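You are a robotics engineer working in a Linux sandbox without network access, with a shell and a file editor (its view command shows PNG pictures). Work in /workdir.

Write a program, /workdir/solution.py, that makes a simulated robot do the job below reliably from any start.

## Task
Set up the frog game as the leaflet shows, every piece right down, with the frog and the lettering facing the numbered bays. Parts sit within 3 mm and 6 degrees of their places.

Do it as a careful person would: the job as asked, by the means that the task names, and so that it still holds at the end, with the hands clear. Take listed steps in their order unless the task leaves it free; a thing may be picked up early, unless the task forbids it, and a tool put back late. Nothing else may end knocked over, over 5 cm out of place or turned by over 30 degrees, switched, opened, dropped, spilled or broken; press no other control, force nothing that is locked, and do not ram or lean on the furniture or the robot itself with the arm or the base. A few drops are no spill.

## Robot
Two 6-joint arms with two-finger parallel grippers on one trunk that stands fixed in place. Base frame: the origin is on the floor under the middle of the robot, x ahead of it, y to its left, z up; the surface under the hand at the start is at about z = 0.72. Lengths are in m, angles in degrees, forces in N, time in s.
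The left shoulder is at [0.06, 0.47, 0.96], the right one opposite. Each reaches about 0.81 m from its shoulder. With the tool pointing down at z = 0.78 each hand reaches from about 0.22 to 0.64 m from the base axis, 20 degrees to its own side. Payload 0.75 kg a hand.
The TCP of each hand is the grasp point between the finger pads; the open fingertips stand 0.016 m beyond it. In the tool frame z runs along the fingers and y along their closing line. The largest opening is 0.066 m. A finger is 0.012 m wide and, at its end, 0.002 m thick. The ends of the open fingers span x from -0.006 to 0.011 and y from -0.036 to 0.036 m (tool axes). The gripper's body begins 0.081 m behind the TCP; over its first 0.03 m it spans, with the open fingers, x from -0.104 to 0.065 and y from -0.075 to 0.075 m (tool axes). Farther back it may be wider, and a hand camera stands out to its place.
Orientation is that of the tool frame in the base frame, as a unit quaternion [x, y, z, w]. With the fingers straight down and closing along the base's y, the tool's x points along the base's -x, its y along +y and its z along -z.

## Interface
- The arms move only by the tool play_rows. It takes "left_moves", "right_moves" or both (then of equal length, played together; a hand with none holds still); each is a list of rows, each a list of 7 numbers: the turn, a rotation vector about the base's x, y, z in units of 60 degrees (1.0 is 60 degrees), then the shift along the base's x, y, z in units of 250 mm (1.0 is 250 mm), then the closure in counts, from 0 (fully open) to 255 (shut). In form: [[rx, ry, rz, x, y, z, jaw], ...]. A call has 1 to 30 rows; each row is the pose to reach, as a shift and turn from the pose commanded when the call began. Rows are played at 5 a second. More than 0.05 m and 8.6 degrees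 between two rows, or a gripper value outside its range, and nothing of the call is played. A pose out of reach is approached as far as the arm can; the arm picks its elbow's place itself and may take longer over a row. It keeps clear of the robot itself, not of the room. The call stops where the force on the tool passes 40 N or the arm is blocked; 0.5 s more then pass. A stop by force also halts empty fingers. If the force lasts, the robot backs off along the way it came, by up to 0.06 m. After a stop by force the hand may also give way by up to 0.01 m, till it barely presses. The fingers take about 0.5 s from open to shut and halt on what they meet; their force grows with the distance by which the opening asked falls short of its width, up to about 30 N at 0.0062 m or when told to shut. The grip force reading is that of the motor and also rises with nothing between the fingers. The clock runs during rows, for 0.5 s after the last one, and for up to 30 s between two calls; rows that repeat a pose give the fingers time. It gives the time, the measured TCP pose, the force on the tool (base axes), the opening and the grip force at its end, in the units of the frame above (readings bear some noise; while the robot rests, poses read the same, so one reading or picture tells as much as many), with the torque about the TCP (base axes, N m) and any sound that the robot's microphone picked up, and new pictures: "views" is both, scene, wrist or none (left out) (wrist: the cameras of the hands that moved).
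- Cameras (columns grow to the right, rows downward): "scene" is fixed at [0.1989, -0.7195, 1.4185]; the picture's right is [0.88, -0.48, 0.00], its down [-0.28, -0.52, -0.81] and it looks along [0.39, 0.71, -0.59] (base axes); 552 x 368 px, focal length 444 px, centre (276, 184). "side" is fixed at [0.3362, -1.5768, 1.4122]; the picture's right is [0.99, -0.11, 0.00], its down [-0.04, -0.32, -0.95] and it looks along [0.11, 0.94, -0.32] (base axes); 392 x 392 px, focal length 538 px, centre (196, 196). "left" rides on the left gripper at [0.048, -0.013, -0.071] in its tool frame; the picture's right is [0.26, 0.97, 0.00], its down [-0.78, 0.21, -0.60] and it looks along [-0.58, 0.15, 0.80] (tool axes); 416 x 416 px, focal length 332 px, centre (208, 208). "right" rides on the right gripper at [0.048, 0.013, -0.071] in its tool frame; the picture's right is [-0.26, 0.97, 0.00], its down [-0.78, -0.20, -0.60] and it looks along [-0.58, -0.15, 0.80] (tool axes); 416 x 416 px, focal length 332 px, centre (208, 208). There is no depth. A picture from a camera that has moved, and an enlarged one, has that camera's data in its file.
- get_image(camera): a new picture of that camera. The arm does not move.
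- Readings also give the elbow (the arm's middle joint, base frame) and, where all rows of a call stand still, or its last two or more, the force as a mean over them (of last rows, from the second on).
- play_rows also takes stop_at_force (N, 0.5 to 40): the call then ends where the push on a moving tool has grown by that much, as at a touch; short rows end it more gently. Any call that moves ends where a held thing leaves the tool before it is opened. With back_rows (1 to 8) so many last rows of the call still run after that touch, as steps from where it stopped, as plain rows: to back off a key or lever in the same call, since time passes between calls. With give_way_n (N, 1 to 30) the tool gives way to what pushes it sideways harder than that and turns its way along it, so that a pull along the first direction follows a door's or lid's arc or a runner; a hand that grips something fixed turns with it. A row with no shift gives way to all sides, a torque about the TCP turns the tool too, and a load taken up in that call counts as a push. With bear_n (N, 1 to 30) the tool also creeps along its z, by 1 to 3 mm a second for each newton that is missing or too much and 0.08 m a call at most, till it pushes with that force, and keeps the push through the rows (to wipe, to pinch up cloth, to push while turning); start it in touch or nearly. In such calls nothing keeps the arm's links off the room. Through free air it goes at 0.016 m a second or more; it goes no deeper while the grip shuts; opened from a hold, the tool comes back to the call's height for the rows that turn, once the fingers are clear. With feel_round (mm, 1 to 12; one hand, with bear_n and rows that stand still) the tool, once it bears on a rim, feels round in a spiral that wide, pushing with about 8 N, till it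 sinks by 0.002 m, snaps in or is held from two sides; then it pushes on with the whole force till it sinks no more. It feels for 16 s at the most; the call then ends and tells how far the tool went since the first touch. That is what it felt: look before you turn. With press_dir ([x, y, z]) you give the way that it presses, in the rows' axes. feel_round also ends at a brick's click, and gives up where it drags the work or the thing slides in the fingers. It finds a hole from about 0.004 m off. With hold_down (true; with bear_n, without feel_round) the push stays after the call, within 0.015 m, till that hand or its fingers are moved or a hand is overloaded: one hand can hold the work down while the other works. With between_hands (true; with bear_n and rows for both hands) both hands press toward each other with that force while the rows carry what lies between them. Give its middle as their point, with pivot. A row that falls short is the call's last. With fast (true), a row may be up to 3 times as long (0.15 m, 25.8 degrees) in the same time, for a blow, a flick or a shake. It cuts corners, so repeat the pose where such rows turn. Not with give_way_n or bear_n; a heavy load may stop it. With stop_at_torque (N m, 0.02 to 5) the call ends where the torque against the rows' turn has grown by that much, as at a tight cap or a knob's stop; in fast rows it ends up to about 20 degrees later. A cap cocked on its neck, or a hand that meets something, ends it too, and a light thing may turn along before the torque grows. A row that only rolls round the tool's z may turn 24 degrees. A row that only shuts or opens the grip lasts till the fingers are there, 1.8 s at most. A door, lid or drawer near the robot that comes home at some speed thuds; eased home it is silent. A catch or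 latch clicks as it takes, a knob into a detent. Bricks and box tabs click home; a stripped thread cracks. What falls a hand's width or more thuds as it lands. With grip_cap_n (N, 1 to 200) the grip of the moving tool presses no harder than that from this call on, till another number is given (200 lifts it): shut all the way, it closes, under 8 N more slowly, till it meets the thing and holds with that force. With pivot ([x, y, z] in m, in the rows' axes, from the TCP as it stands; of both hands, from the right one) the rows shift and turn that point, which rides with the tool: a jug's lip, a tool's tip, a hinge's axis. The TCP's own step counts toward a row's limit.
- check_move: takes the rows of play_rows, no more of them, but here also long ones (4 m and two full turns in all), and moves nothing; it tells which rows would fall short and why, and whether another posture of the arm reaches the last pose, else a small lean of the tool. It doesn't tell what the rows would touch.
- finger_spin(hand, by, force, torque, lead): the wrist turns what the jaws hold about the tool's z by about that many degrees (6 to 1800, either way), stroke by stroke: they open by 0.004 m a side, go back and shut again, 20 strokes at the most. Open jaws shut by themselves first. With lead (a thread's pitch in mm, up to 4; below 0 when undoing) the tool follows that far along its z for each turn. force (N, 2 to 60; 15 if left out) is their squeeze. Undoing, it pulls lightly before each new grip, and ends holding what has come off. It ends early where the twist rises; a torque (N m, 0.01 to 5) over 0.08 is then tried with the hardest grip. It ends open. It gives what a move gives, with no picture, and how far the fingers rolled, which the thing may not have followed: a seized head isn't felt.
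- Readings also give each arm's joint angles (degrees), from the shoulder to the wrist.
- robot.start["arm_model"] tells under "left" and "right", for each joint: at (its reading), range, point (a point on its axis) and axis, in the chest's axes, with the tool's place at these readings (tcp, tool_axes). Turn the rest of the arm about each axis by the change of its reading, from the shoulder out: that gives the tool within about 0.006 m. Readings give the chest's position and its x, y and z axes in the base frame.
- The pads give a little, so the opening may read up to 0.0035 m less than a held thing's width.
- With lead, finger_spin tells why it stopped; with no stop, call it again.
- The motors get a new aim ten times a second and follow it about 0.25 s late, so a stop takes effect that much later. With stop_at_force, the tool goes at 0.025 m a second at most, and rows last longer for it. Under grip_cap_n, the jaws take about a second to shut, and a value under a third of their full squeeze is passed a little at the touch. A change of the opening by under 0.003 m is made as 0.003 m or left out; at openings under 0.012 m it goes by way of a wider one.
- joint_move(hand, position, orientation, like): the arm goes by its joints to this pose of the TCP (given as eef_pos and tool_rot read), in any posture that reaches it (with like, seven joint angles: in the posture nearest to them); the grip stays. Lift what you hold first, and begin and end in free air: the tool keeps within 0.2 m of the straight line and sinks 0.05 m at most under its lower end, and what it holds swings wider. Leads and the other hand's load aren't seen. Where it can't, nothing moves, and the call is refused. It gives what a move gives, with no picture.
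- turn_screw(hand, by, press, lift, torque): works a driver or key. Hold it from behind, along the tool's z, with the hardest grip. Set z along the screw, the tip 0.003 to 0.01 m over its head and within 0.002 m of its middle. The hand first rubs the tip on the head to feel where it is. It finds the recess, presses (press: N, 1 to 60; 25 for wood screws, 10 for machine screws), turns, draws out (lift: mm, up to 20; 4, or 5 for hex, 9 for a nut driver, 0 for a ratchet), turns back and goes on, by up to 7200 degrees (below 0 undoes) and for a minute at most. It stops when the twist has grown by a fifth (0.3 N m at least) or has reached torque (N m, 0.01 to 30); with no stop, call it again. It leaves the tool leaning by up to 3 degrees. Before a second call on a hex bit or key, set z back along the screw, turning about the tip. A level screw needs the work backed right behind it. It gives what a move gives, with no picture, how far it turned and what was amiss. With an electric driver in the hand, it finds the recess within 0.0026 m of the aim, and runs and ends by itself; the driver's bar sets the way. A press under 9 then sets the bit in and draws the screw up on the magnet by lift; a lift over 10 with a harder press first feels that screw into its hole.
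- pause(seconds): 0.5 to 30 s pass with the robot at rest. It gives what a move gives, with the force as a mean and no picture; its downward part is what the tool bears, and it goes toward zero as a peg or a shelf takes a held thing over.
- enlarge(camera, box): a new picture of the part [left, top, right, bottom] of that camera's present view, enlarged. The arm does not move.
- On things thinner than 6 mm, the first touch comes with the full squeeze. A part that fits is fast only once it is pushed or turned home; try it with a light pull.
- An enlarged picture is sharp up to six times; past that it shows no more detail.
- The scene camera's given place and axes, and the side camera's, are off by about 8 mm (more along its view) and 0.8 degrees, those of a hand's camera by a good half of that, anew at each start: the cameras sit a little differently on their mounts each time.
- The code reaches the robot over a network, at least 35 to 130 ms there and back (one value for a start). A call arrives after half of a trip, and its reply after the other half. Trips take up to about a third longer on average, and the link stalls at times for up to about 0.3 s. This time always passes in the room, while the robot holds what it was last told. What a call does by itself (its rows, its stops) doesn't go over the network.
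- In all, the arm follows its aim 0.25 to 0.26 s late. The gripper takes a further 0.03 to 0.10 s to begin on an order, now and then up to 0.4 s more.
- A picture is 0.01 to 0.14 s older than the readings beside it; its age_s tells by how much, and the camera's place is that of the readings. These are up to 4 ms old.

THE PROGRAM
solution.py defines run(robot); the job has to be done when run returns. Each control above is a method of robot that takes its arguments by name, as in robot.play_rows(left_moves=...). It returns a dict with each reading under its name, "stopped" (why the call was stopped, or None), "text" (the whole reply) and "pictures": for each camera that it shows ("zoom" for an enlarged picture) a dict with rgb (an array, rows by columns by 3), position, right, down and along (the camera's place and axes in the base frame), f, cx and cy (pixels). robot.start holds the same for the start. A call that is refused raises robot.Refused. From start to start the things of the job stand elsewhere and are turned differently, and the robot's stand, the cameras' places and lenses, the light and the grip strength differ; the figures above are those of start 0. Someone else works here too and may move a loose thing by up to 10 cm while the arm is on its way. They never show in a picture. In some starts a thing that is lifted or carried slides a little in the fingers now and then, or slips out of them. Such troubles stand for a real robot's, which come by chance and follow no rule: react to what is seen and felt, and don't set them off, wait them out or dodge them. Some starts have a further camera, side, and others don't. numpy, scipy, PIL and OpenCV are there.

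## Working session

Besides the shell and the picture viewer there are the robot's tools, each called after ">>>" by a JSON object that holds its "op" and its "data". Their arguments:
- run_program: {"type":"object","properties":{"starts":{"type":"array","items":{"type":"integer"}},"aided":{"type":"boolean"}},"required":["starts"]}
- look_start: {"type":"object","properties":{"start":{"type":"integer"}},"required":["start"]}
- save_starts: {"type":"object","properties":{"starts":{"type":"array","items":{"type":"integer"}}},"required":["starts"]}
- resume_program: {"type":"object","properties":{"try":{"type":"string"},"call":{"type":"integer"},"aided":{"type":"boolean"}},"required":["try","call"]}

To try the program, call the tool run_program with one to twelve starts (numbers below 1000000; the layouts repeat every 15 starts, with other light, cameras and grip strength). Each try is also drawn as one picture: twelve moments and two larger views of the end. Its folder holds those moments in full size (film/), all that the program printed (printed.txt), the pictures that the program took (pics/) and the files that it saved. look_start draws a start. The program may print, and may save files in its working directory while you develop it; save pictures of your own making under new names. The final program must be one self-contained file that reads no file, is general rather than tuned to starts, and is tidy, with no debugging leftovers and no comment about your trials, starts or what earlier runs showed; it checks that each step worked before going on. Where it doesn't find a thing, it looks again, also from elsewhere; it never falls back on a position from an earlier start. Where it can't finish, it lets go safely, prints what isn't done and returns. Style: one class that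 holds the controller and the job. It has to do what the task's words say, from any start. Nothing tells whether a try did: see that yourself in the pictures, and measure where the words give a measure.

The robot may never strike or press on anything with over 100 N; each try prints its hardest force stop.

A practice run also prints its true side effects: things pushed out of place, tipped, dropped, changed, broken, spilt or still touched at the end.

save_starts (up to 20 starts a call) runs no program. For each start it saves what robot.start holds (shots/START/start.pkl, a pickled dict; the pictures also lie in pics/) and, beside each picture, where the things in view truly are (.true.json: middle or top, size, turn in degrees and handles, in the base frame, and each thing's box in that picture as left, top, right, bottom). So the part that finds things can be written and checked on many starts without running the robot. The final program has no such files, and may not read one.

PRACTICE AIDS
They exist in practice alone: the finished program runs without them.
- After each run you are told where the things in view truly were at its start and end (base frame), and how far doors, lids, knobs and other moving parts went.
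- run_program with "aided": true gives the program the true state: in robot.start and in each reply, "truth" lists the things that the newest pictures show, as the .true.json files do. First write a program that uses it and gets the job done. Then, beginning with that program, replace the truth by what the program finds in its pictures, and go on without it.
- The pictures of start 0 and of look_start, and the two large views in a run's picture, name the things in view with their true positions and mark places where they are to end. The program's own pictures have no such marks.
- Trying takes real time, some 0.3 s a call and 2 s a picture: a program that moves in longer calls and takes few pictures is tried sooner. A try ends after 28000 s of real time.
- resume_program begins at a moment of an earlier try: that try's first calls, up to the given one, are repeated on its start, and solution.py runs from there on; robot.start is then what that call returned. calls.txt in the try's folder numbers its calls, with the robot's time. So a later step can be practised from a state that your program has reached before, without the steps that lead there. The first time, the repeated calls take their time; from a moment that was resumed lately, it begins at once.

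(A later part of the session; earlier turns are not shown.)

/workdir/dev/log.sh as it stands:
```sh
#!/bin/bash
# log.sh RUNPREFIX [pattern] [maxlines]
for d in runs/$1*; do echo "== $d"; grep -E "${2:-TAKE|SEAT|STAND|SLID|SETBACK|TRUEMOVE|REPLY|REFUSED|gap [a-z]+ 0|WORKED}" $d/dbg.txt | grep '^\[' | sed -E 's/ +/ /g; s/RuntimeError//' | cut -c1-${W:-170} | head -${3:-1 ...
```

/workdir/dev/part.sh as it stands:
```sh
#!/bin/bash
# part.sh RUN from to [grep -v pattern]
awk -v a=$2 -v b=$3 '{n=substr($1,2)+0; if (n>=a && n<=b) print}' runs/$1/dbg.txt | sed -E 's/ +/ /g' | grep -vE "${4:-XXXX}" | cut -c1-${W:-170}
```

>>> {"op": "run_program", "data": {"starts": [208,209,210,211,212,213,214,216,217,218,219,220], "aided": true}}

```text
start 208: the program ran to its end; ended at 1151 s after 487 calls; force stops 0; side effects: none; picture: runs/035_start208/film.png
truly, at the start (base frame, m): frog game case middle [0.495, -0.062, 0.751], turned 21.0 degrees; back board middle [0.446, 0.246, 0.795], turned -102.0 degrees; side board middle [0.392, 0.257, 0.778], turned -102.0 degrees; side board middle [0.338, 0.268, 0.778], turned -102.0 degrees; brass hoop middle [0.449, -0.326, 0.763], turned -91.0 degrees; mill post middle [0.529, -0.302, 0.758], turned -91.0 degrees; brass hoop middle [0.447, -0.416, 0.763], turned -91.0 degrees; mill post middle [0.528, -0.352, 0.758], turned -91.0 degrees; mill wheel middle [0.71, -0.333, 0.735], turned 150.0 degrees; iron frog middle [0.526, -0.427, 0.773], turned -91.0 degrees; board rack middle [0.392, 0.257, 0.731], turned -102.0 degrees; fittings block middle [0.493, -0.372, 0.731], turned -91.0 degrees
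truly, at the end (base frame, m): frog game case middle [0.51, -0.071, 0.751], turned 34.0 degrees; back board middle [0.452, 0.015, 0.834], turned 34.0 degrees; side board middle [0.606, 0.01, 0.817], turned 124.0 degrees; side board middle [0.398, -0.129, 0.817], turned 124.0 degrees; brass hoop middle [0.478, -0.167, 0.802], turned -146.0 degrees; mill post middle [0.523, -0.146, 0.797], turned 34.0 degrees; brass hoop middle [0.61, -0.078, 0.802], turned -146.0 degrees; mill post middle [0.574, -0.112, 0.797], turned 34.0 degrees; mill wheel middle [0.549, -0.128, 0.816], turned -146.0 degrees; iron frog middle [0.491, -0.043, 0.812], turned 34.0 degrees; board rack middle [0.392, 0.257, 0.731], turned -102.0 degrees; fittings block middle [0.493, -0.372, 0.731], turned -91.0 degrees
Setback: no grasp takes the side board 1 to its seat
Setback: no grasp takes the side board 1 to its seat
Setback: no grasp takes the side board 1 to its seat
Setback: no grasp takes the side board 1 to its seat
The game is set up.
calls 487 pics 160 cpu 47

start 209: the program ran to its end; ended at 1181 s after 498 calls; force stops 0; side effects: none; picture: runs/035_start209/film.png
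truly, at the start (base frame, m): frog game case middle [0.508, 0.064, 0.751], turned -98.0 degrees; back board middle [0.483, 0.377, 0.795], turned -118.0 degrees; side board middle [0.434, 0.403, 0.778], turned -118.0 degrees; side board middle [0.386, 0.429, 0.778], turned -118.0 degrees; brass hoop middle [0.378, -0.167, 0.763], turned -95.0 degrees; mill post middle [0.46, -0.149, 0.758], turned -95.0 degrees; brass hoop middle [0.371, -0.257, 0.763], turned -95.0 degrees; mill post middle [0.456, -0.199, 0.758], turned -95.0 degrees; mill wheel middle [0.559, -0.203, 0.735], turned -158.0 degrees; iron frog middle [0.564, -0.374, 0.765], turned 172.0 degrees; fittings block middle [0.419, -0.216, 0.731], turned -95.0 degrees; board rack middle [0.434, 0.403, 0.731], turned -118.0 degrees
truly, at the end (base frame, m): frog game case middle [0.514, 0.05, 0.751], turned -113.0 degrees; back board middle [0.608, 0.01, 0.834], turned -113.0 degrees; side board middle [0.477, -0.07, 0.817], turned -23.0 degrees; side board middle [0.314, 0.523, 0.724], turned -125.0 degrees; brass hoop middle [0.487, 0.148, 0.802], turned 67.0 degrees; mill post middle [0.461, 0.106, 0.797], turned 68.0 degrees; brass hoop middle [0.425, 0.001, 0.802], turned 67.0 degrees; mill post middle [0.437, 0.049, 0.797], turned -113.0 degrees; mill wheel middle [0.449, 0.078, 0.816], turned -112.0 degrees; iron frog middle [0.545, 0.037, 0.812], turned -113.0 degrees; board rack middle [0.434, 0.403, 0.731], turned -118.0 degrees
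Setback: the left arm was stopped
Setback: no grasp takes the side board 1 to its seat
Setback: no grasp takes the side board 1 to its seat
Setback: no grasp takes the side board 1 to its seat
Setback: no grasp takes the side board 1 to its seat
Setback: no grasp takes the side board 1 to its seat
Setback: no grasp takes the side board 1 to its seat
Setback: no grasp takes the side board 1 to its seat
Setback: no grasp takes the side board 1 to its seat
Setback: no grasp takes the side board 1 to its seat
Setback: no grasp takes the side board 1 to its seat
Setback: no grasp takes the side board 1 to its seat
Setback: no grasp takes the side board 1 to its seat
Setback: no grasp takes the side board 1 to its seat
Not done: side board 1
calls 498 pics 170 cpu 41

start 210: the program ran to its end; ended at 1065 s after 427 calls; force stops 0; side effects: none; picture: runs/035_start210/film.png
truly, at the start (base frame, m): frog game case middle [0.503, 0.09, 0.751], turned 3.0 degrees; back board middle [0.582, 0.419, 0.795], turned -75.0 degrees; side board middle [0.529, 0.404, 0.778], turned -75.0 degrees; side board middle [0.476, 0.389, 0.778], turned -75.0 degrees; brass hoop middle [0.443, -0.202, 0.763], turned -108.0 degrees; mill post middle [0.527, -0.203, 0.758], turned -108.0 degrees; brass hoop middle [0.416, -0.288, 0.763], turned -108.0 degrees; mill post middle [0.512, -0.25, 0.758], turned -108.0 degrees; mill wheel middle [0.53, -0.09, 0.735], turned -174.0 degrees; iron frog middle [0.779, -0.269, 0.765], turned 12.0 degrees
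truly, at the end (base frame, m): frog game case middle [0.501, 0.085, 0.751], turned 3.0 degrees; back board middle [0.496, 0.188, 0.834], turned 3.0 degrees; side board middle [0.625, 0.105, 0.817], turned 93.0 degrees; side board middle [0.375, 0.092, 0.817], turned 93.0 degrees; brass hoop middle [0.424, 0.019, 0.802], turned 2.0 degrees; mill post middle [0.473, 0.014, 0.797], turned -177.0 degrees; brass hoop middle [0.584, 0.027, 0.802], turned -178.0 degrees; mill post middle [0.535, 0.017, 0.797], turned -178.0 degrees; mill wheel middle [0.503, 0.016, 0.816], turned 3.0 degrees; iron frog middle [0.499, 0.119, 0.812], turned 3.0 degrees
The game is set up.
calls 427 pics 135 cpu 37

start 211: the program ran to its end; ended at 1111 s after 464 calls; force stops 0; side effects: none; picture: runs/035_start211/film.png
truly, at the start (base frame, m): frog game case middle [0.47, -0.042, 0.751], turned 80.0 degrees; back board middle [0.716, 0.306, 0.795], turned -79.0 degrees; side board middle [0.662, 0.295, 0.778], turned -79.0 degrees; side board middle [0.608, 0.284, 0.778], turned -79.0 degrees; brass hoop middle [0.514, -0.284, 0.763], turned -100.0 degrees; mill post middle [0.597, -0.274, 0.758], turned -100.0 degrees; brass hoop middle [0.498, -0.373, 0.763], turned -100.0 degrees; mill post middle [0.589, -0.323, 0.758], turned -100.0 degrees; mill wheel middle [0.702, -0.284, 0.735], turned 16.0 degrees; iron frog middle [0.405, -0.281, 0.765], turned -14.0 degrees
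truly, at the end (base frame, m): frog game case middle [0.475, -0.046, 0.751], turned 80.0 degrees; back board middle [0.374, -0.027, 0.834], turned 80.0 degrees; side board middle [0.483, 0.08, 0.817], turned 170.0 degrees; side board middle [0.439, -0.166, 0.817], turned 170.0 degrees; brass hoop middle [0.522, -0.135, 0.802], turned 80.0 degrees; mill post middle [0.538, -0.089, 0.797], turned -100.0 degrees; brass hoop middle [0.55, 0.023, 0.802], turned -100.0 degrees; mill post middle [0.549, -0.028, 0.797], turned -100.0 degrees; mill wheel middle [0.543, -0.057, 0.816], turned 80.0 degrees; iron frog middle [0.442, -0.039, 0.812], turned 80.0 degrees
The game is set up.
calls 464 pics 145 cpu 36

start 212: the program ran to its end; ended at 1101 s after 446 calls; force stops 0; side effects: none; picture: runs/035_start212/film.png
truly, at the start (base frame, m): frog game case middle [0.536, -0.022, 0.751], turned -91.0 degrees; back board middle [0.594, 0.265, 0.795], turned -106.0 degrees; side board middle [0.542, 0.28, 0.778], turned -106.0 degrees; side board middle [0.489, 0.295, 0.778], turned -106.0 degrees; brass hoop middle [0.386, -0.232, 0.763], turned -92.0 degrees; mill post middle [0.467, -0.21, 0.758], turned -92.0 degrees; brass hoop middle [0.383, -0.322, 0.763], turned -92.0 degrees; mill post middle [0.465, -0.26, 0.758], turned -92.0 degrees; mill wheel middle [0.735, -0.305, 0.735], turned 77.0 degrees; iron frog middle [0.566, -0.394, 0.765], turned -89.0 degrees; fittings block middle [0.43, -0.279, 0.731], turned -92.0 degrees
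truly, at the end (base frame, m): frog game case middle [0.538, 0.009, 0.751], turned -94.0 degrees; back board middle [0.641, 0.002, 0.834], turned -94.0 degrees; side board middle [0.543, -0.117, 0.817], turned -4.0 degrees; side board middle [0.559, 0.132, 0.817], turned -4.0 degrees; brass hoop middle [0.481, 0.092, 0.802], turned -94.0 degrees; mill post middle [0.47, 0.044, 0.797], turned -93.0 degrees; brass hoop middle [0.471, -0.067, 0.802], turned 86.0 degrees; mill post middle [0.466, -0.018, 0.797], turned -95.0 degrees; mill wheel middle [0.467, 0.014, 0.816], turned 86.0 degrees; iron frog middle [0.572, 0.007, 0.812], turned -94.0 degrees; fittings block middle [0.43, -0.279, 0.731], turned -92.0 degrees
The game is set up.
calls 446 pics 143 cpu 38

start 213: the program ran to its end; ended at 1108 s after 444 calls; force stops 0; side effects: none; picture: runs/035_start213/film.png
truly, at the start (base frame, m): frog game case middle [0.553, 0.032, 0.751], turned 6.0 degrees; back board middle [0.504, 0.311, 0.795], turned -93.0 degrees; side board middle [0.449, 0.314, 0.778], turned -93.0 degrees; side board middle [0.394, 0.318, 0.778], turned -93.0 degrees; brass hoop middle [0.465, -0.19, 0.763], turned -121.0 degrees; mill post middle [0.547, -0.21, 0.758], turned -121.0 degrees; brass hoop middle [0.419, -0.267, 0.763], turned -121.0 degrees; mill post middle [0.521, -0.253, 0.758], turned -121.0 degrees; mill wheel middle [0.673, -0.159, 0.735], turned -85.0 degrees; iron frog middle [0.746, -0.279, 0.765], turned -151.0 degrees; fittings block middle [0.481, -0.252, 0.731], turned -121.0 degrees; board rack middle [0.449, 0.314, 0.731], turned -93.0 degrees
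truly, at the end (base frame, m): frog game case middle [0.544, 0.058, 0.751], turned 3.0 degrees; back board middle [0.538, 0.161, 0.834], turned 3.0 degrees; side board middle [0.668, 0.079, 0.817], turned 93.0 degrees; side board middle [0.418, 0.065, 0.817], turned 93.0 degrees; brass hoop middle [0.467, -0.008, 0.802], turned 3.0 degrees; mill post middle [0.517, -0.013, 0.797], turned 3.0 degrees; brass hoop middle [0.627, 0.001, 0.802], turned -177.0 degrees; mill post middle [0.579, -0.01, 0.797], turned 3.0 degrees; mill wheel middle [0.548, -0.011, 0.816], turned -177.0 degrees; iron frog middle [0.542, 0.092, 0.812], turned 3.0 degrees; board rack middle [0.449, 0.314, 0.731], turned -93.0 degrees
The game is set up.
calls 444 pics 136 cpu 38

start 214: the program ran to its end; ended at 1383 s after 550 calls; force stops 0; side effects: none; picture: runs/035_start214/film.png
truly, at the start (base frame, m): frog game case middle [0.385, 0.062, 0.751], turned 177.0 degrees; back board middle [0.576, 0.388, 0.795], turned -97.0 degrees; side board middle [0.522, 0.395, 0.778], turned -97.0 degrees; side board middle [0.467, 0.402, 0.778], turned -97.0 degrees; brass hoop middle [0.449, -0.135, 0.763], turned -98.0 degrees; mill post middle [0.531, -0.121, 0.758], turned -98.0 degrees; brass hoop middle [0.437, -0.225, 0.763], turned -98.0 degrees; mill post middle [0.525, -0.171, 0.758], turned -98.0 degrees; mill wheel middle [0.647, -0.213, 0.735], turned 112.0 degrees; iron frog middle [0.57, -0.329, 0.765], turned -75.0 degrees; fittings block middle [0.487, -0.186, 0.731], turned -98.0 degrees
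truly, at the end (base frame, m): frog game case middle [0.368, 0.059, 0.751], turned -180.0 degrees; back board middle [0.368, -0.044, 0.834], turned -180.0 degrees; side board middle [0.243, 0.045, 0.817], turned -90.0 degrees; side board middle [0.493, 0.047, 0.817], turned -90.0 degrees; brass hoop middle [0.447, 0.122, 0.802], turned -180.0 degrees; mill post middle [0.399, 0.13, 0.797], turned 1.0 degrees; brass hoop middle [0.288, 0.121, 0.802], turned -180.0 degrees; mill post middle [0.336, 0.129, 0.797], turned 1.0 degrees; mill wheel middle [0.369, 0.129, 0.816], turned 1.0 degrees; iron frog middle [0.368, 0.026, 0.812], turned -180.0 degrees
Setback: the right hand does not get to its place
The game is set up.
calls 550 pics 167 cpu 63

start 216: the program ran to its end; ended at 701 s after 320 calls; force stops 0; side effects: none; picture: runs/035_start216/film.png
truly, at the start (base frame, m): frog game case middle [0.474, 0.082, 0.751], turned -169.0 degrees; back board middle [0.724, 0.354, 0.795], turned -98.0 degrees; side board middle [0.67, 0.361, 0.778], turned -98.0 degrees; side board middle [0.615, 0.368, 0.778], turned -98.0 degrees; brass hoop middle [0.585, -0.232, 0.763], turned -85.0 degrees; mill post middle [0.663, -0.2, 0.758], turned -85.0 degrees; brass hoop middle [0.593, -0.321, 0.763], turned -85.0 degrees; mill post middle [0.667, -0.25, 0.758], turned -85.0 degrees; mill wheel middle [0.405, -0.141, 0.735], turned -91.0 degrees; iron frog middle [0.456, -0.292, 0.765], turned -48.0 degrees
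truly, at the end (base frame, m): frog game case middle [0.467, 0.078, 0.751], turned -176.0 degrees; back board middle [0.724, 0.354, 0.795], turned -98.0 degrees; side board middle [0.67, 0.361, 0.778], turned -98.0 degrees; side board middle [0.615, 0.368, 0.778], turned -98.0 degrees; brass hoop middle [0.586, -0.232, 0.763], turned -85.0 degrees; mill post middle [0.493, 0.149, 0.797], turned 4.0 degrees; brass hoop middle [0.593, -0.321, 0.763], turned -85.0 degrees; mill post middle [0.637, -0.253, 0.754], turned -84.0 degrees; mill wheel middle [0.405, -0.141, 0.735], turned -91.0 degrees; iron frog middle [0.469, 0.044, 0.812], turned -176.0 degrees
Setback: the right arm was stopped
Setback: no grasp takes the post 2 to its seat
Setback: no grasp takes the post 2 to its seat
Setback: no grasp takes the post 2 to its seat
Setback: no grasp takes the post 2 to its seat
Setback: no grasp takes the post 2 to its seat
Setback: no grasp takes the post 2 to its seat
Setback: no grasp takes the post 2 to its seat
Setback: no grasp takes the post 2 to its seat
Setback: no grasp takes the post 2 to its seat
Setback: no grasp takes the post 2 to its seat
Setback: no grasp takes the post 2 to its seat
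Setback: no grasp takes the post 2 to its seat
Setback: no grasp takes the post 2 to its seat
Not done: post 2, wheel, hoop 1, hoop 2, back board, side board 1, side board 2
calls 320 pics 122 cpu 30

start 217: the program ran to its end; ended at 1174 s after 478 calls; force stops 0; side effects: none; picture: runs/035_start217/film.png
truly, at the start (base frame, m): frog game case middle [0.547, 0.036, 0.751], turned -95.0 degrees; back board middle [0.53, 0.361, 0.795], turned -93.0 degrees; side board middle [0.476, 0.364, 0.778], turned -93.0 degrees; side board middle [0.421, 0.367, 0.778], turned -93.0 degrees; brass hoop middle [0.45, -0.202, 0.763], turned -98.0 degrees; mill post middle [0.533, -0.188, 0.758], turned -98.0 degrees; brass hoop middle [0.438, -0.291, 0.763], turned -98.0 degrees; mill post middle [0.526, -0.237, 0.758], turned -98.0 degrees; mill wheel middle [0.672, -0.223, 0.735], turned 69.0 degrees; iron frog middle [0.284, 0.004, 0.765], turned 97.0 degrees; fittings block middle [0.489, -0.252, 0.731], turned -98.0 degrees
truly, at the end (base frame, m): frog game case middle [0.554, 0.055, 0.751], turned -96.0 degrees; back board middle [0.656, 0.045, 0.834], turned -96.0 degrees; side board middle [0.554, -0.07, 0.817], turned -6.0 degrees; side board middle [0.58, 0.179, 0.817], turned -6.0 degrees; brass hoop middle [0.501, 0.141, 0.802], turned -96.0 degrees; mill post middle [0.488, 0.093, 0.797], turned -96.0 degrees; brass hoop middle [0.484, -0.017, 0.802], turned 84.0 degrees; mill post middle [0.481, 0.032, 0.797], turned -96.0 degrees; mill wheel middle [0.485, 0.064, 0.816], turned 84.0 degrees; iron frog middle [0.587, 0.052, 0.812], turned -96.0 degrees; board rack middle [0.476, 0.364, 0.731], turned -93.0 degrees
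Setback: the right arm does not reach
The game is set up.
calls 478 pics 152 cpu 42

start 218: the program ran to its end; ended at 1408 s after 569 calls; force stops 0; side effects: none; picture: runs/035_start218/film.png
truly, at the start (base frame, m): frog game case middle [0.336, 0.105, 0.751], turned -107.0 degrees; back board middle [0.549, 0.424, 0.795], turned -93.0 degrees; side board middle [0.494, 0.427, 0.778], turned -93.0 degrees; side board middle [0.439, 0.43, 0.778], turned -93.0 degrees; brass hoop middle [0.537, -0.105, 0.763], turned -88.0 degrees; mill post middle [0.616, -0.077, 0.758], turned -88.0 degrees; brass hoop middle [0.541, -0.195, 0.763], turned -88.0 degrees; mill post middle [0.618, -0.127, 0.758], turned -88.0 degrees; mill wheel middle [0.536, 0.057, 0.735], turned -104.0 degrees; iron frog middle [0.307, -0.197, 0.765], turned 175.0 degrees; board rack middle [0.494, 0.427, 0.731], turned -93.0 degrees; fittings block middle [0.584, -0.149, 0.731], turned -88.0 degrees
truly, at the end (base frame, m): frog game case middle [0.329, 0.115, 0.751], turned -104.0 degrees; back board middle [0.429, 0.09, 0.834], turned -104.0 degrees; side board middle [0.311, -0.009, 0.817], turned -14.0 degrees; side board middle [0.372, 0.233, 0.817], turned -14.0 degrees; brass hoop middle [0.288, 0.208, 0.802], turned 76.0 degrees; mill post middle [0.269, 0.162, 0.797], turned 76.0 degrees; brass hoop middle [0.249, 0.052, 0.802], turned 76.0 degrees; mill post middle [0.254, 0.102, 0.797], turned -104.0 degrees; mill wheel middle [0.261, 0.131, 0.816], turned 76.0 degrees; iron frog middle [0.362, 0.107, 0.812], turned -104.0 degrees; board rack middle [0.494, 0.427, 0.731], turned -93.0 degrees
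Setback: the post 2 is not right down
The game is set up.
calls 569 pics 178 cpu 49

start 219: the program ran to its end; ended at 1274 s after 518 calls; force stops 0; side effects: none; picture: runs/035_start219/film.png
truly, at the start (base frame, m): frog game case middle [0.556, 0.105, 0.751], turned 97.0 degrees; back board middle [0.647, 0.426, 0.795], turned -75.0 degrees; side board middle [0.594, 0.412, 0.778], turned -75.0 degrees; side board middle [0.541, 0.398, 0.778], turned -75.0 degrees; brass hoop middle [0.45, -0.118, 0.763], turned -97.0 degrees; mill post middle [0.532, -0.103, 0.758], turned -97.0 degrees; brass hoop middle [0.439, -0.207, 0.763], turned -97.0 degrees; mill post middle [0.526, -0.153, 0.758], turned -97.0 degrees; mill wheel middle [0.707, -0.224, 0.735], turned -169.0 degrees; iron frog middle [0.582, -0.34, 0.765], turned -101.0 degrees; fittings block middle [0.489, -0.168, 0.731], turned -97.0 degrees
truly, at the end (base frame, m): frog game case middle [0.554, 0.093, 0.751], turned 79.0 degrees; back board middle [0.453, 0.112, 0.834], turned 79.0 degrees; side board middle [0.565, 0.218, 0.817], turned 169.0 degrees; side board middle [0.516, -0.027, 0.817], turned 169.0 degrees; brass hoop middle [0.599, 0.002, 0.802], turned -101.0 degrees; mill post middle [0.617, 0.049, 0.797], turned -101.0 degrees; brass hoop middle [0.63, 0.159, 0.802], turned 79.0 degrees; mill post middle [0.628, 0.11, 0.797], turned -101.0 degrees; mill wheel middle [0.622, 0.08, 0.816], turned -101.0 degrees; iron frog middle [0.521, 0.099, 0.812], turned 79.0 degrees
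The game is set up.
calls 518 pics 162 cpu 46

start 220: the program ran to its end; ended at 1451 s after 583 calls; force stops 0; side effects: none; picture: runs/035_start220/film.png
truly, at the start (base frame, m): frog game case middle [0.467, 0.123, 0.751], turned -172.0 degrees; back board middle [0.645, 0.413, 0.795], turned -101.0 degrees; side board middle [0.591, 0.423, 0.778], turned -101.0 degrees; side board middle [0.537, 0.434, 0.778], turned -101.0 degrees; brass hoop middle [0.388, -0.156, 0.763], turned -100.0 degrees; mill post middle [0.471, -0.144, 0.758], turned -100.0 degrees; brass hoop middle [0.373, -0.245, 0.763], turned -100.0 degrees; mill post middle [0.463, -0.194, 0.758], turned -100.0 degrees; mill wheel middle [0.597, -0.261, 0.735], turned 81.0 degrees; iron frog middle [0.581, -0.093, 0.765], turned 31.0 degrees; fittings block middle [0.425, -0.208, 0.731], turned -100.0 degrees
truly, at the end (base frame, m): frog game case middle [0.465, 0.132, 0.751], turned -174.0 degrees; back board middle [0.475, 0.029, 0.834], turned -174.0 degrees; side board middle [0.341, 0.106, 0.817], turned -84.0 degrees; side board middle [0.59, 0.132, 0.817], turned -84.0 degrees; brass hoop middle [0.538, 0.202, 0.802], turned -174.0 degrees; mill post middle [0.488, 0.205, 0.797], turned 6.0 degrees; brass hoop middle [0.379, 0.186, 0.802], turned -174.0 degrees; mill post middle [0.427, 0.199, 0.797], turned 6.0 degrees; mill wheel middle [0.458, 0.203, 0.816], turned 5.0 degrees; iron frog middle [0.468, 0.099, 0.812], turned -174.0 degrees
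The game is set up.
calls 583 pics 176 cpu 57
```

```bash
cd /workdir; cp -r dev/src keep/src_035; W=200 dev/log.sh 035_start2 'SETB|REPLY|REFUS' 3 | sed -E "s/REPLY play_rows //; s/set_up>advance>//; s/; the commanded pose is now the measured one//" | grep -B1 '^\['; W=170 dev/log.sh 035_start216 'TAKE|SEAT|SLID|DISC.*post|obs.*post 2|TRUEM' 40 | tail -22
```

```text
== runs/035_start208
[355 858s] SETBACK no grasp takes the side board 1 to its seat [65.7, 66.0] fetch>make_room
[361 869s] SETBACK no grasp takes the side board 1 to its seat [65.7, 66.0] fetch>make_room
[399 951s] SETBACK no grasp takes the side board 1 to its seat [65.7, 66.0] fetch>make_room
== runs/035_start209
[375 933s] stopped in row 8 (left hand): the held thing left the tool {'heard': 'thud', 'stopped in row 8 (left hand)': 'the held thing left
[375 933s] SETBACK the left arm was stopped [0.0, 65.8] seat>travel>sweep>follow
[386 952s] SETBACK no grasp takes the side board 1 to its seat [66.1, 65.8] fetch>make_room
--
== runs/035_start214
[166 456s] SETBACK the right hand does not get to its place [65.9, 39.7] seat>settle
== runs/035_start216
[160 401s] stopped in row 8 (right hand): the held thing left the tool {'stopped in row 8 (right hand)': 'the held thing left the tool; the 
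[160 401s] SETBACK the right arm was stopped [65.5, 0.0] fetch>take>glide>follow
[181 437s] SETBACK no grasp takes the post 2 to its seat [65.5, 65.8] fetch>make_room
== runs/035_start217
[224 566s] SETBACK the right arm does not reach [66.0, 4.9] seat>glide>line>reach
== runs/035_start218
[207 520s] SETBACK the post 2 is not right down [66.0, 24.0] seat
== runs/035_start216
[48 121s] SLIDE left case case w 39 at [76. 10. 3.] (471.0,82.8,782.0 y-169.0) -> (374.6,31.0,782.0 y-166.4)
[62 157s] TRUEMOVE case [474. 82. 751.] [384. 36. 751.] -166.0 0
[62 157s] SLID (381.6,36.6,782.0 y-165.6)
[64 160s] TAKE right frog w 41 cost 0.64 z [-0.25 -0.23 -0.94] (458.8,-287.2,736.4 y-47.9)
[73 181s] SEAT right frog case (391.4,-2.2,782.0 y-165.6)
[98 242s] SLIDE left case case w 54 at [-113. 42. 2.2] (382.0,36.8,782.0 y-165.5) -> (348.8,25.4,782.0 y-169.6)
[111 278s] TRUEMOVE case [384. 36. 751.] [350. 24. 751.] -169.0 0
[111 278s] SLID (347.1,24.9,782.0 y-168.7)
[113 282s] TAKE right post 1 w 8 cost 1.44 z [ 0.5 0.04 -0.87] (661.3,-198.6,743.0 y4.8)
[123 307s] SEAT right post 1 case (363.9,99.7,782.0 y101.3)
[150 374s] TAKE right post 2 w 8 cost 1.44 z [ 0.5 0.04 -0.87] (665.6,-248.3,743.0 y4.8)
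[154 386s] obs #50 right post 2 True 0.92/48.0 [ 0.1 -0.4 -0.1 0.3 0.1 0.1] err [-1.3 1.6 0. ] yaw -0.3 tilt 0 0.0s
[156 388s] obs #51 right post 2 True 0.79/49.0 [ 0.1 0. 0.1 -0. -0. 0.3] err [-1.3 1.6 0. ] yaw -0.3 tilt 0 0.0s
[171 420s] obs #53 right post 2 True 0.00/71.0 0.56/45.0 0.47/29.2 0.55/32.4 0.70/24.4 0.48/17.2 0.48/30.6 0.78/21.2 0.66/36.0 0.49/39.4 0.69/32.4 0.85/33.0 0.61/28.0 0.4
[171 420s] DISCOVER #53 right post 2 True err [ 63.1 -180.8 -0.2] yaw 5.1 tilt 90 1.2s
[303 653s] SLIDE left case case w 39 at [76. 10. 3.] (347.3,25.3,782.1 y-168.8) -> (470.1,90.0,782.1 y-173.0)
[317 692s] TRUEMOVE case [350. 24. 751.] [467. 78. 751.] -176.0 0
[317 692s] SLID (464.9,79.1,782.0 y-176.3)
```

```bash
cd /workdir && export OMP_NUM_THREADS=1; W=120 dev/part.sh 035_start216 158 181 'glide'; SC=1 COLS=3 python3 dev/view.py 035_start216 53 54 55; ls runs/035_start216/film | tail -5
```

```text
[158 394s] gap right 0 7.3
[160 401s] REPLY play_rows stopped in row 8 (right hand): the held thing left the tool; the commanded pose is now the me
[163 406s] gap right 24.0 24.0
[167 415s] obs #52 left case True 0.92/260.0 [ 0. -0. -0.1 0.1 -0.2 0.3] err [-2.6 1.2 0. ] yaw 0.2 tilt 0 0.1s
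[170 420s] gap right 66.0 65.8
[171 420s] obs #53 right post 2 True 0.00/71.0 0.56/45.0 0.47/29.2 0.55/32.4 0.70/24.4 0.48/17.2 0.48/30.6 0.78/21.2 0.6
[171 420s] DISCOVER #53 right post 2 True err [ 63.1 -180.8 -0.2] yaw 5.1 tilt 90 1.2s
[173 424s] obs #54 right block True 0.69/260.0 0.70/260.0 [-0. -0. 0.1 -0. -0.1 -1.1] err [-1.5 1.9 0.5] yaw -0.2 tilt 0
[175 428s] obs #55 right wheel True 0.94/108.0 [ 0.6 -0.2 0.2 0.4 -0. -0.5] err [-2.3 0.6 -0.1] yaw 0.2 tilt 0 0.0s
[177 431s] obs #56 right block True 0.67/260.0 0.66/260.0 [ 0.1 -0.2 0.1 0.1 0. -0.6] err [-1.6 1.8 0.5] yaw -0.2 tilt 0
[179 435s] obs #57 left rack True 0.86/259.2 [ 0.1 0. 0.1 0.5 -0.7 -0.3] err [-2.9 1.9 0.4] yaw 0.3 tilt 0 0.0s
[179 435s] ADVANCE post 2
[181 437s] obs #58 right block True 0.69/260.0 0.69/260.0 [ 0. 0. 0.1 -0.1 0.1 -0.5] err [-1.6 1.8 0.5] yaw -0.2 tilt 0 
[181 437s] SETBACK no grasp takes the post 2 to its seat [65.5, 65.8] set_up>advance>fetch>make_room
07_291s.png
08_363s.png
09_477s.png
10_592s.png
11_701s.png
```

View /workdir/tmp/a.png

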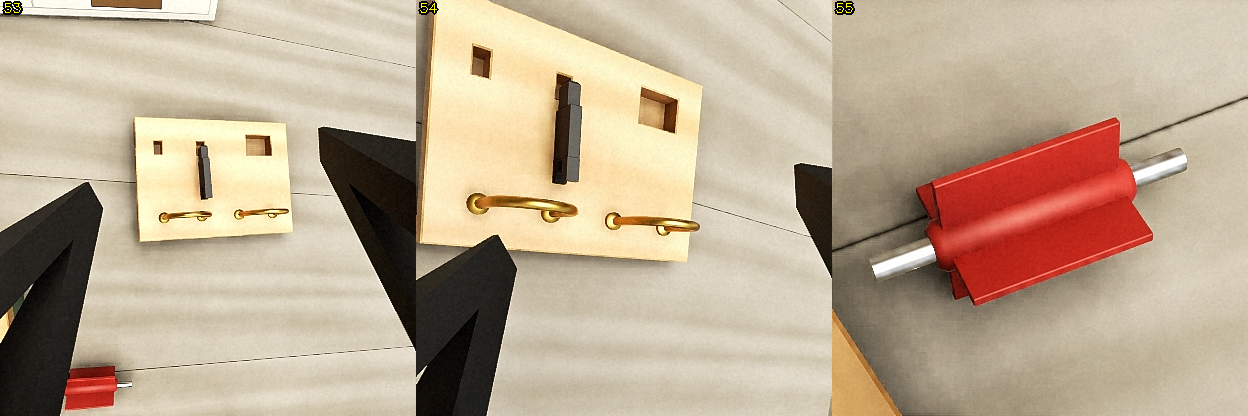

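```bash
cd /workdir && sed -n '/    def pose(self/,$p' dev/src/30_filter.py
```

```text
    def pose(self, name):
        if name is None:
            return np.eye(4)
        frame = self.frames[name]
        if name in self.arms:
            return self.tool_at(name, self.joints(name))
        return self.pose(frame.parent) @ frame.local

    def joints(self, hand):
        return self.arms[hand].read + self.arms[hand].offsets

    def tool_at(self, hand, joints):
        return self.pose(hand + ' base') @ links(hand, joints)[-1] @ self.frames[hand].local

    def joints_for(self, hand, tool, leeway=0):
        return solve(hand, inv(self.pose(hand + ' base')) @ tool @ inv(self.frames[hand].local), leeway)

    def sensitivity(self, name):
        """How a frame moves, as a twist in the base frame, with the filter's state."""
        matrix = np.zeros((6, len(self.cov)))
        while name is not None:
            matrix[:, self.frames[name].slot] = adjoint(self.pose(name))
            if name in self.arms:
                matrix[:, self.arms[name].slot] = joint_twists(name, self.joints(name), self.pose(name + ' base'))
            name = self.frames[name].parent
        return matrix

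    def relative(self, name, other):
        """The same, in the frame's own axes and as seen from another frame."""
        return adjoint(inv(self.pose(name))) @ (self.sensitivity(name) - self.sensitivity(other))

    def correct(self, matrix, information, pull):
        """The Kalman update for a measurement of matrix @ state, in information form."""
        cross = self.cov @ matrix.T
        gain = cross @ np.linalg.inv(np.eye(6) + information @ matrix @ cross)
        change = gain @ pull
        self.cov = self.cov - gain @ information @ cross.T
        # A large correction is only as good as its linearisation.
        self.cov = (self.cov + self.cov.T) / 2 + np.diag((0.06 * change) ** 2)
        for frame in self.frames.values():
            frame.local = frame.local @ exp(change[frame.slot])
        for arm in self.arms.values():
            arm.offsets = arm.offsets + change[arm.slot]

    def loosen(self, name, cov):
        slot = self.frames[name].slot
        self.cov[slot, slot] += cov

    def assume(self, name, parent, local, cov):
        """Forgets where a thing was and takes it to be at this pose in the parent."""
        frame = self.frames[name]
        frame.parent, frame.local = parent, local
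        self.cov[frame.slot] = self.cov[:, frame.slot] = 0
        self.loosen(name, cov)
        self.known.add(name)

    def attach(self, name, parent):
        """Lets a thing ride with another frame from now on."""
        frame = self.frames[name]
        step = np.eye(len(self.cov))
        step[frame.slot] = self.relative(name, parent)
        self.cov = step @ self.cov @ step.T
        frame.local, frame.parent = inv(self.pose(parent)) @ self.pose(name), parent

    def lose(self, name):
        self.attach(name, None)
        self.known.discard(name)
        self.done.discard(name)

    def take_readings(self, reply):
        for hand, arm in self.arms.items():
            read = read_joints(hand, reply)
            moved = norm(read - arm.read)
            arm.read, arm.gap = read, reply[hand + '_finger_gap'] * 1000
            arm.force = np.array(reply[hand + '_ft_force'])
            if moved > 0.2:
                # What the calibration does not explain fades as the posture changes.
                frame, kept = self.frames[hand], 0.9 * np.exp(-moved / 20)
                frame.local = exp(log(frame.local) * kept)
                self.cov[frame.slot] *= kept
                self.cov[:, frame.slot] *= kept
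                self.loosen(hand, spread(0.12, 0.5) * (1 - kept ** 2))
        return reply

    def family(self, name):
        """A thing and all that rides on it."""
        riders = [other for other in self.things
                  if other in self.known and self.frames[other].parent == name]
        return [name] + [member for rider in riders for member in self.family(rider)]

    def weight(self, name):
        return sum(WEIGHT.get(kind(member), 0) for member in self.family(name))

    def held(self, hand):
        return next(iter(self.family(hand)[1:]), None)

    def root(self, name):
        """The free-standing or held thing on which this one rides."""
        parent = self.frames[name].parent
        return self.root(parent) if parent in self.things else name

    def arm_parts(self, hand, joints, gap):
        frames = [self.pose(hand + ' base') @ frame for frame in links(hand, joints)]
        parts = [(frames[1] @ turn('y', ELBOW_SET), LIMB), (frames[2], LIMB), (frames[-1], PALM)]
        parts += [(frames[-1] @ turn('z', side) @ shift(y=gap / 2), FINGER) for side in (0, 180)]
        return [(hand, pose, form) for pose, form in parts]

    def scene(self, without=()):
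        """Name, pose and shape of all that is known to be there, the arms included."""
        scene = [(name, self.pose(name), SHAPES[kind(name)])
                 for name in self.things if name in self.known]
        scene.append(('stand', np.eye(4), STAND))
        for hand, arm in self.arms.items():
            scene += self.arm_parts(hand, self.joints(hand), arm.gap)
        return [item for item in scene if item[0] not in without]
```

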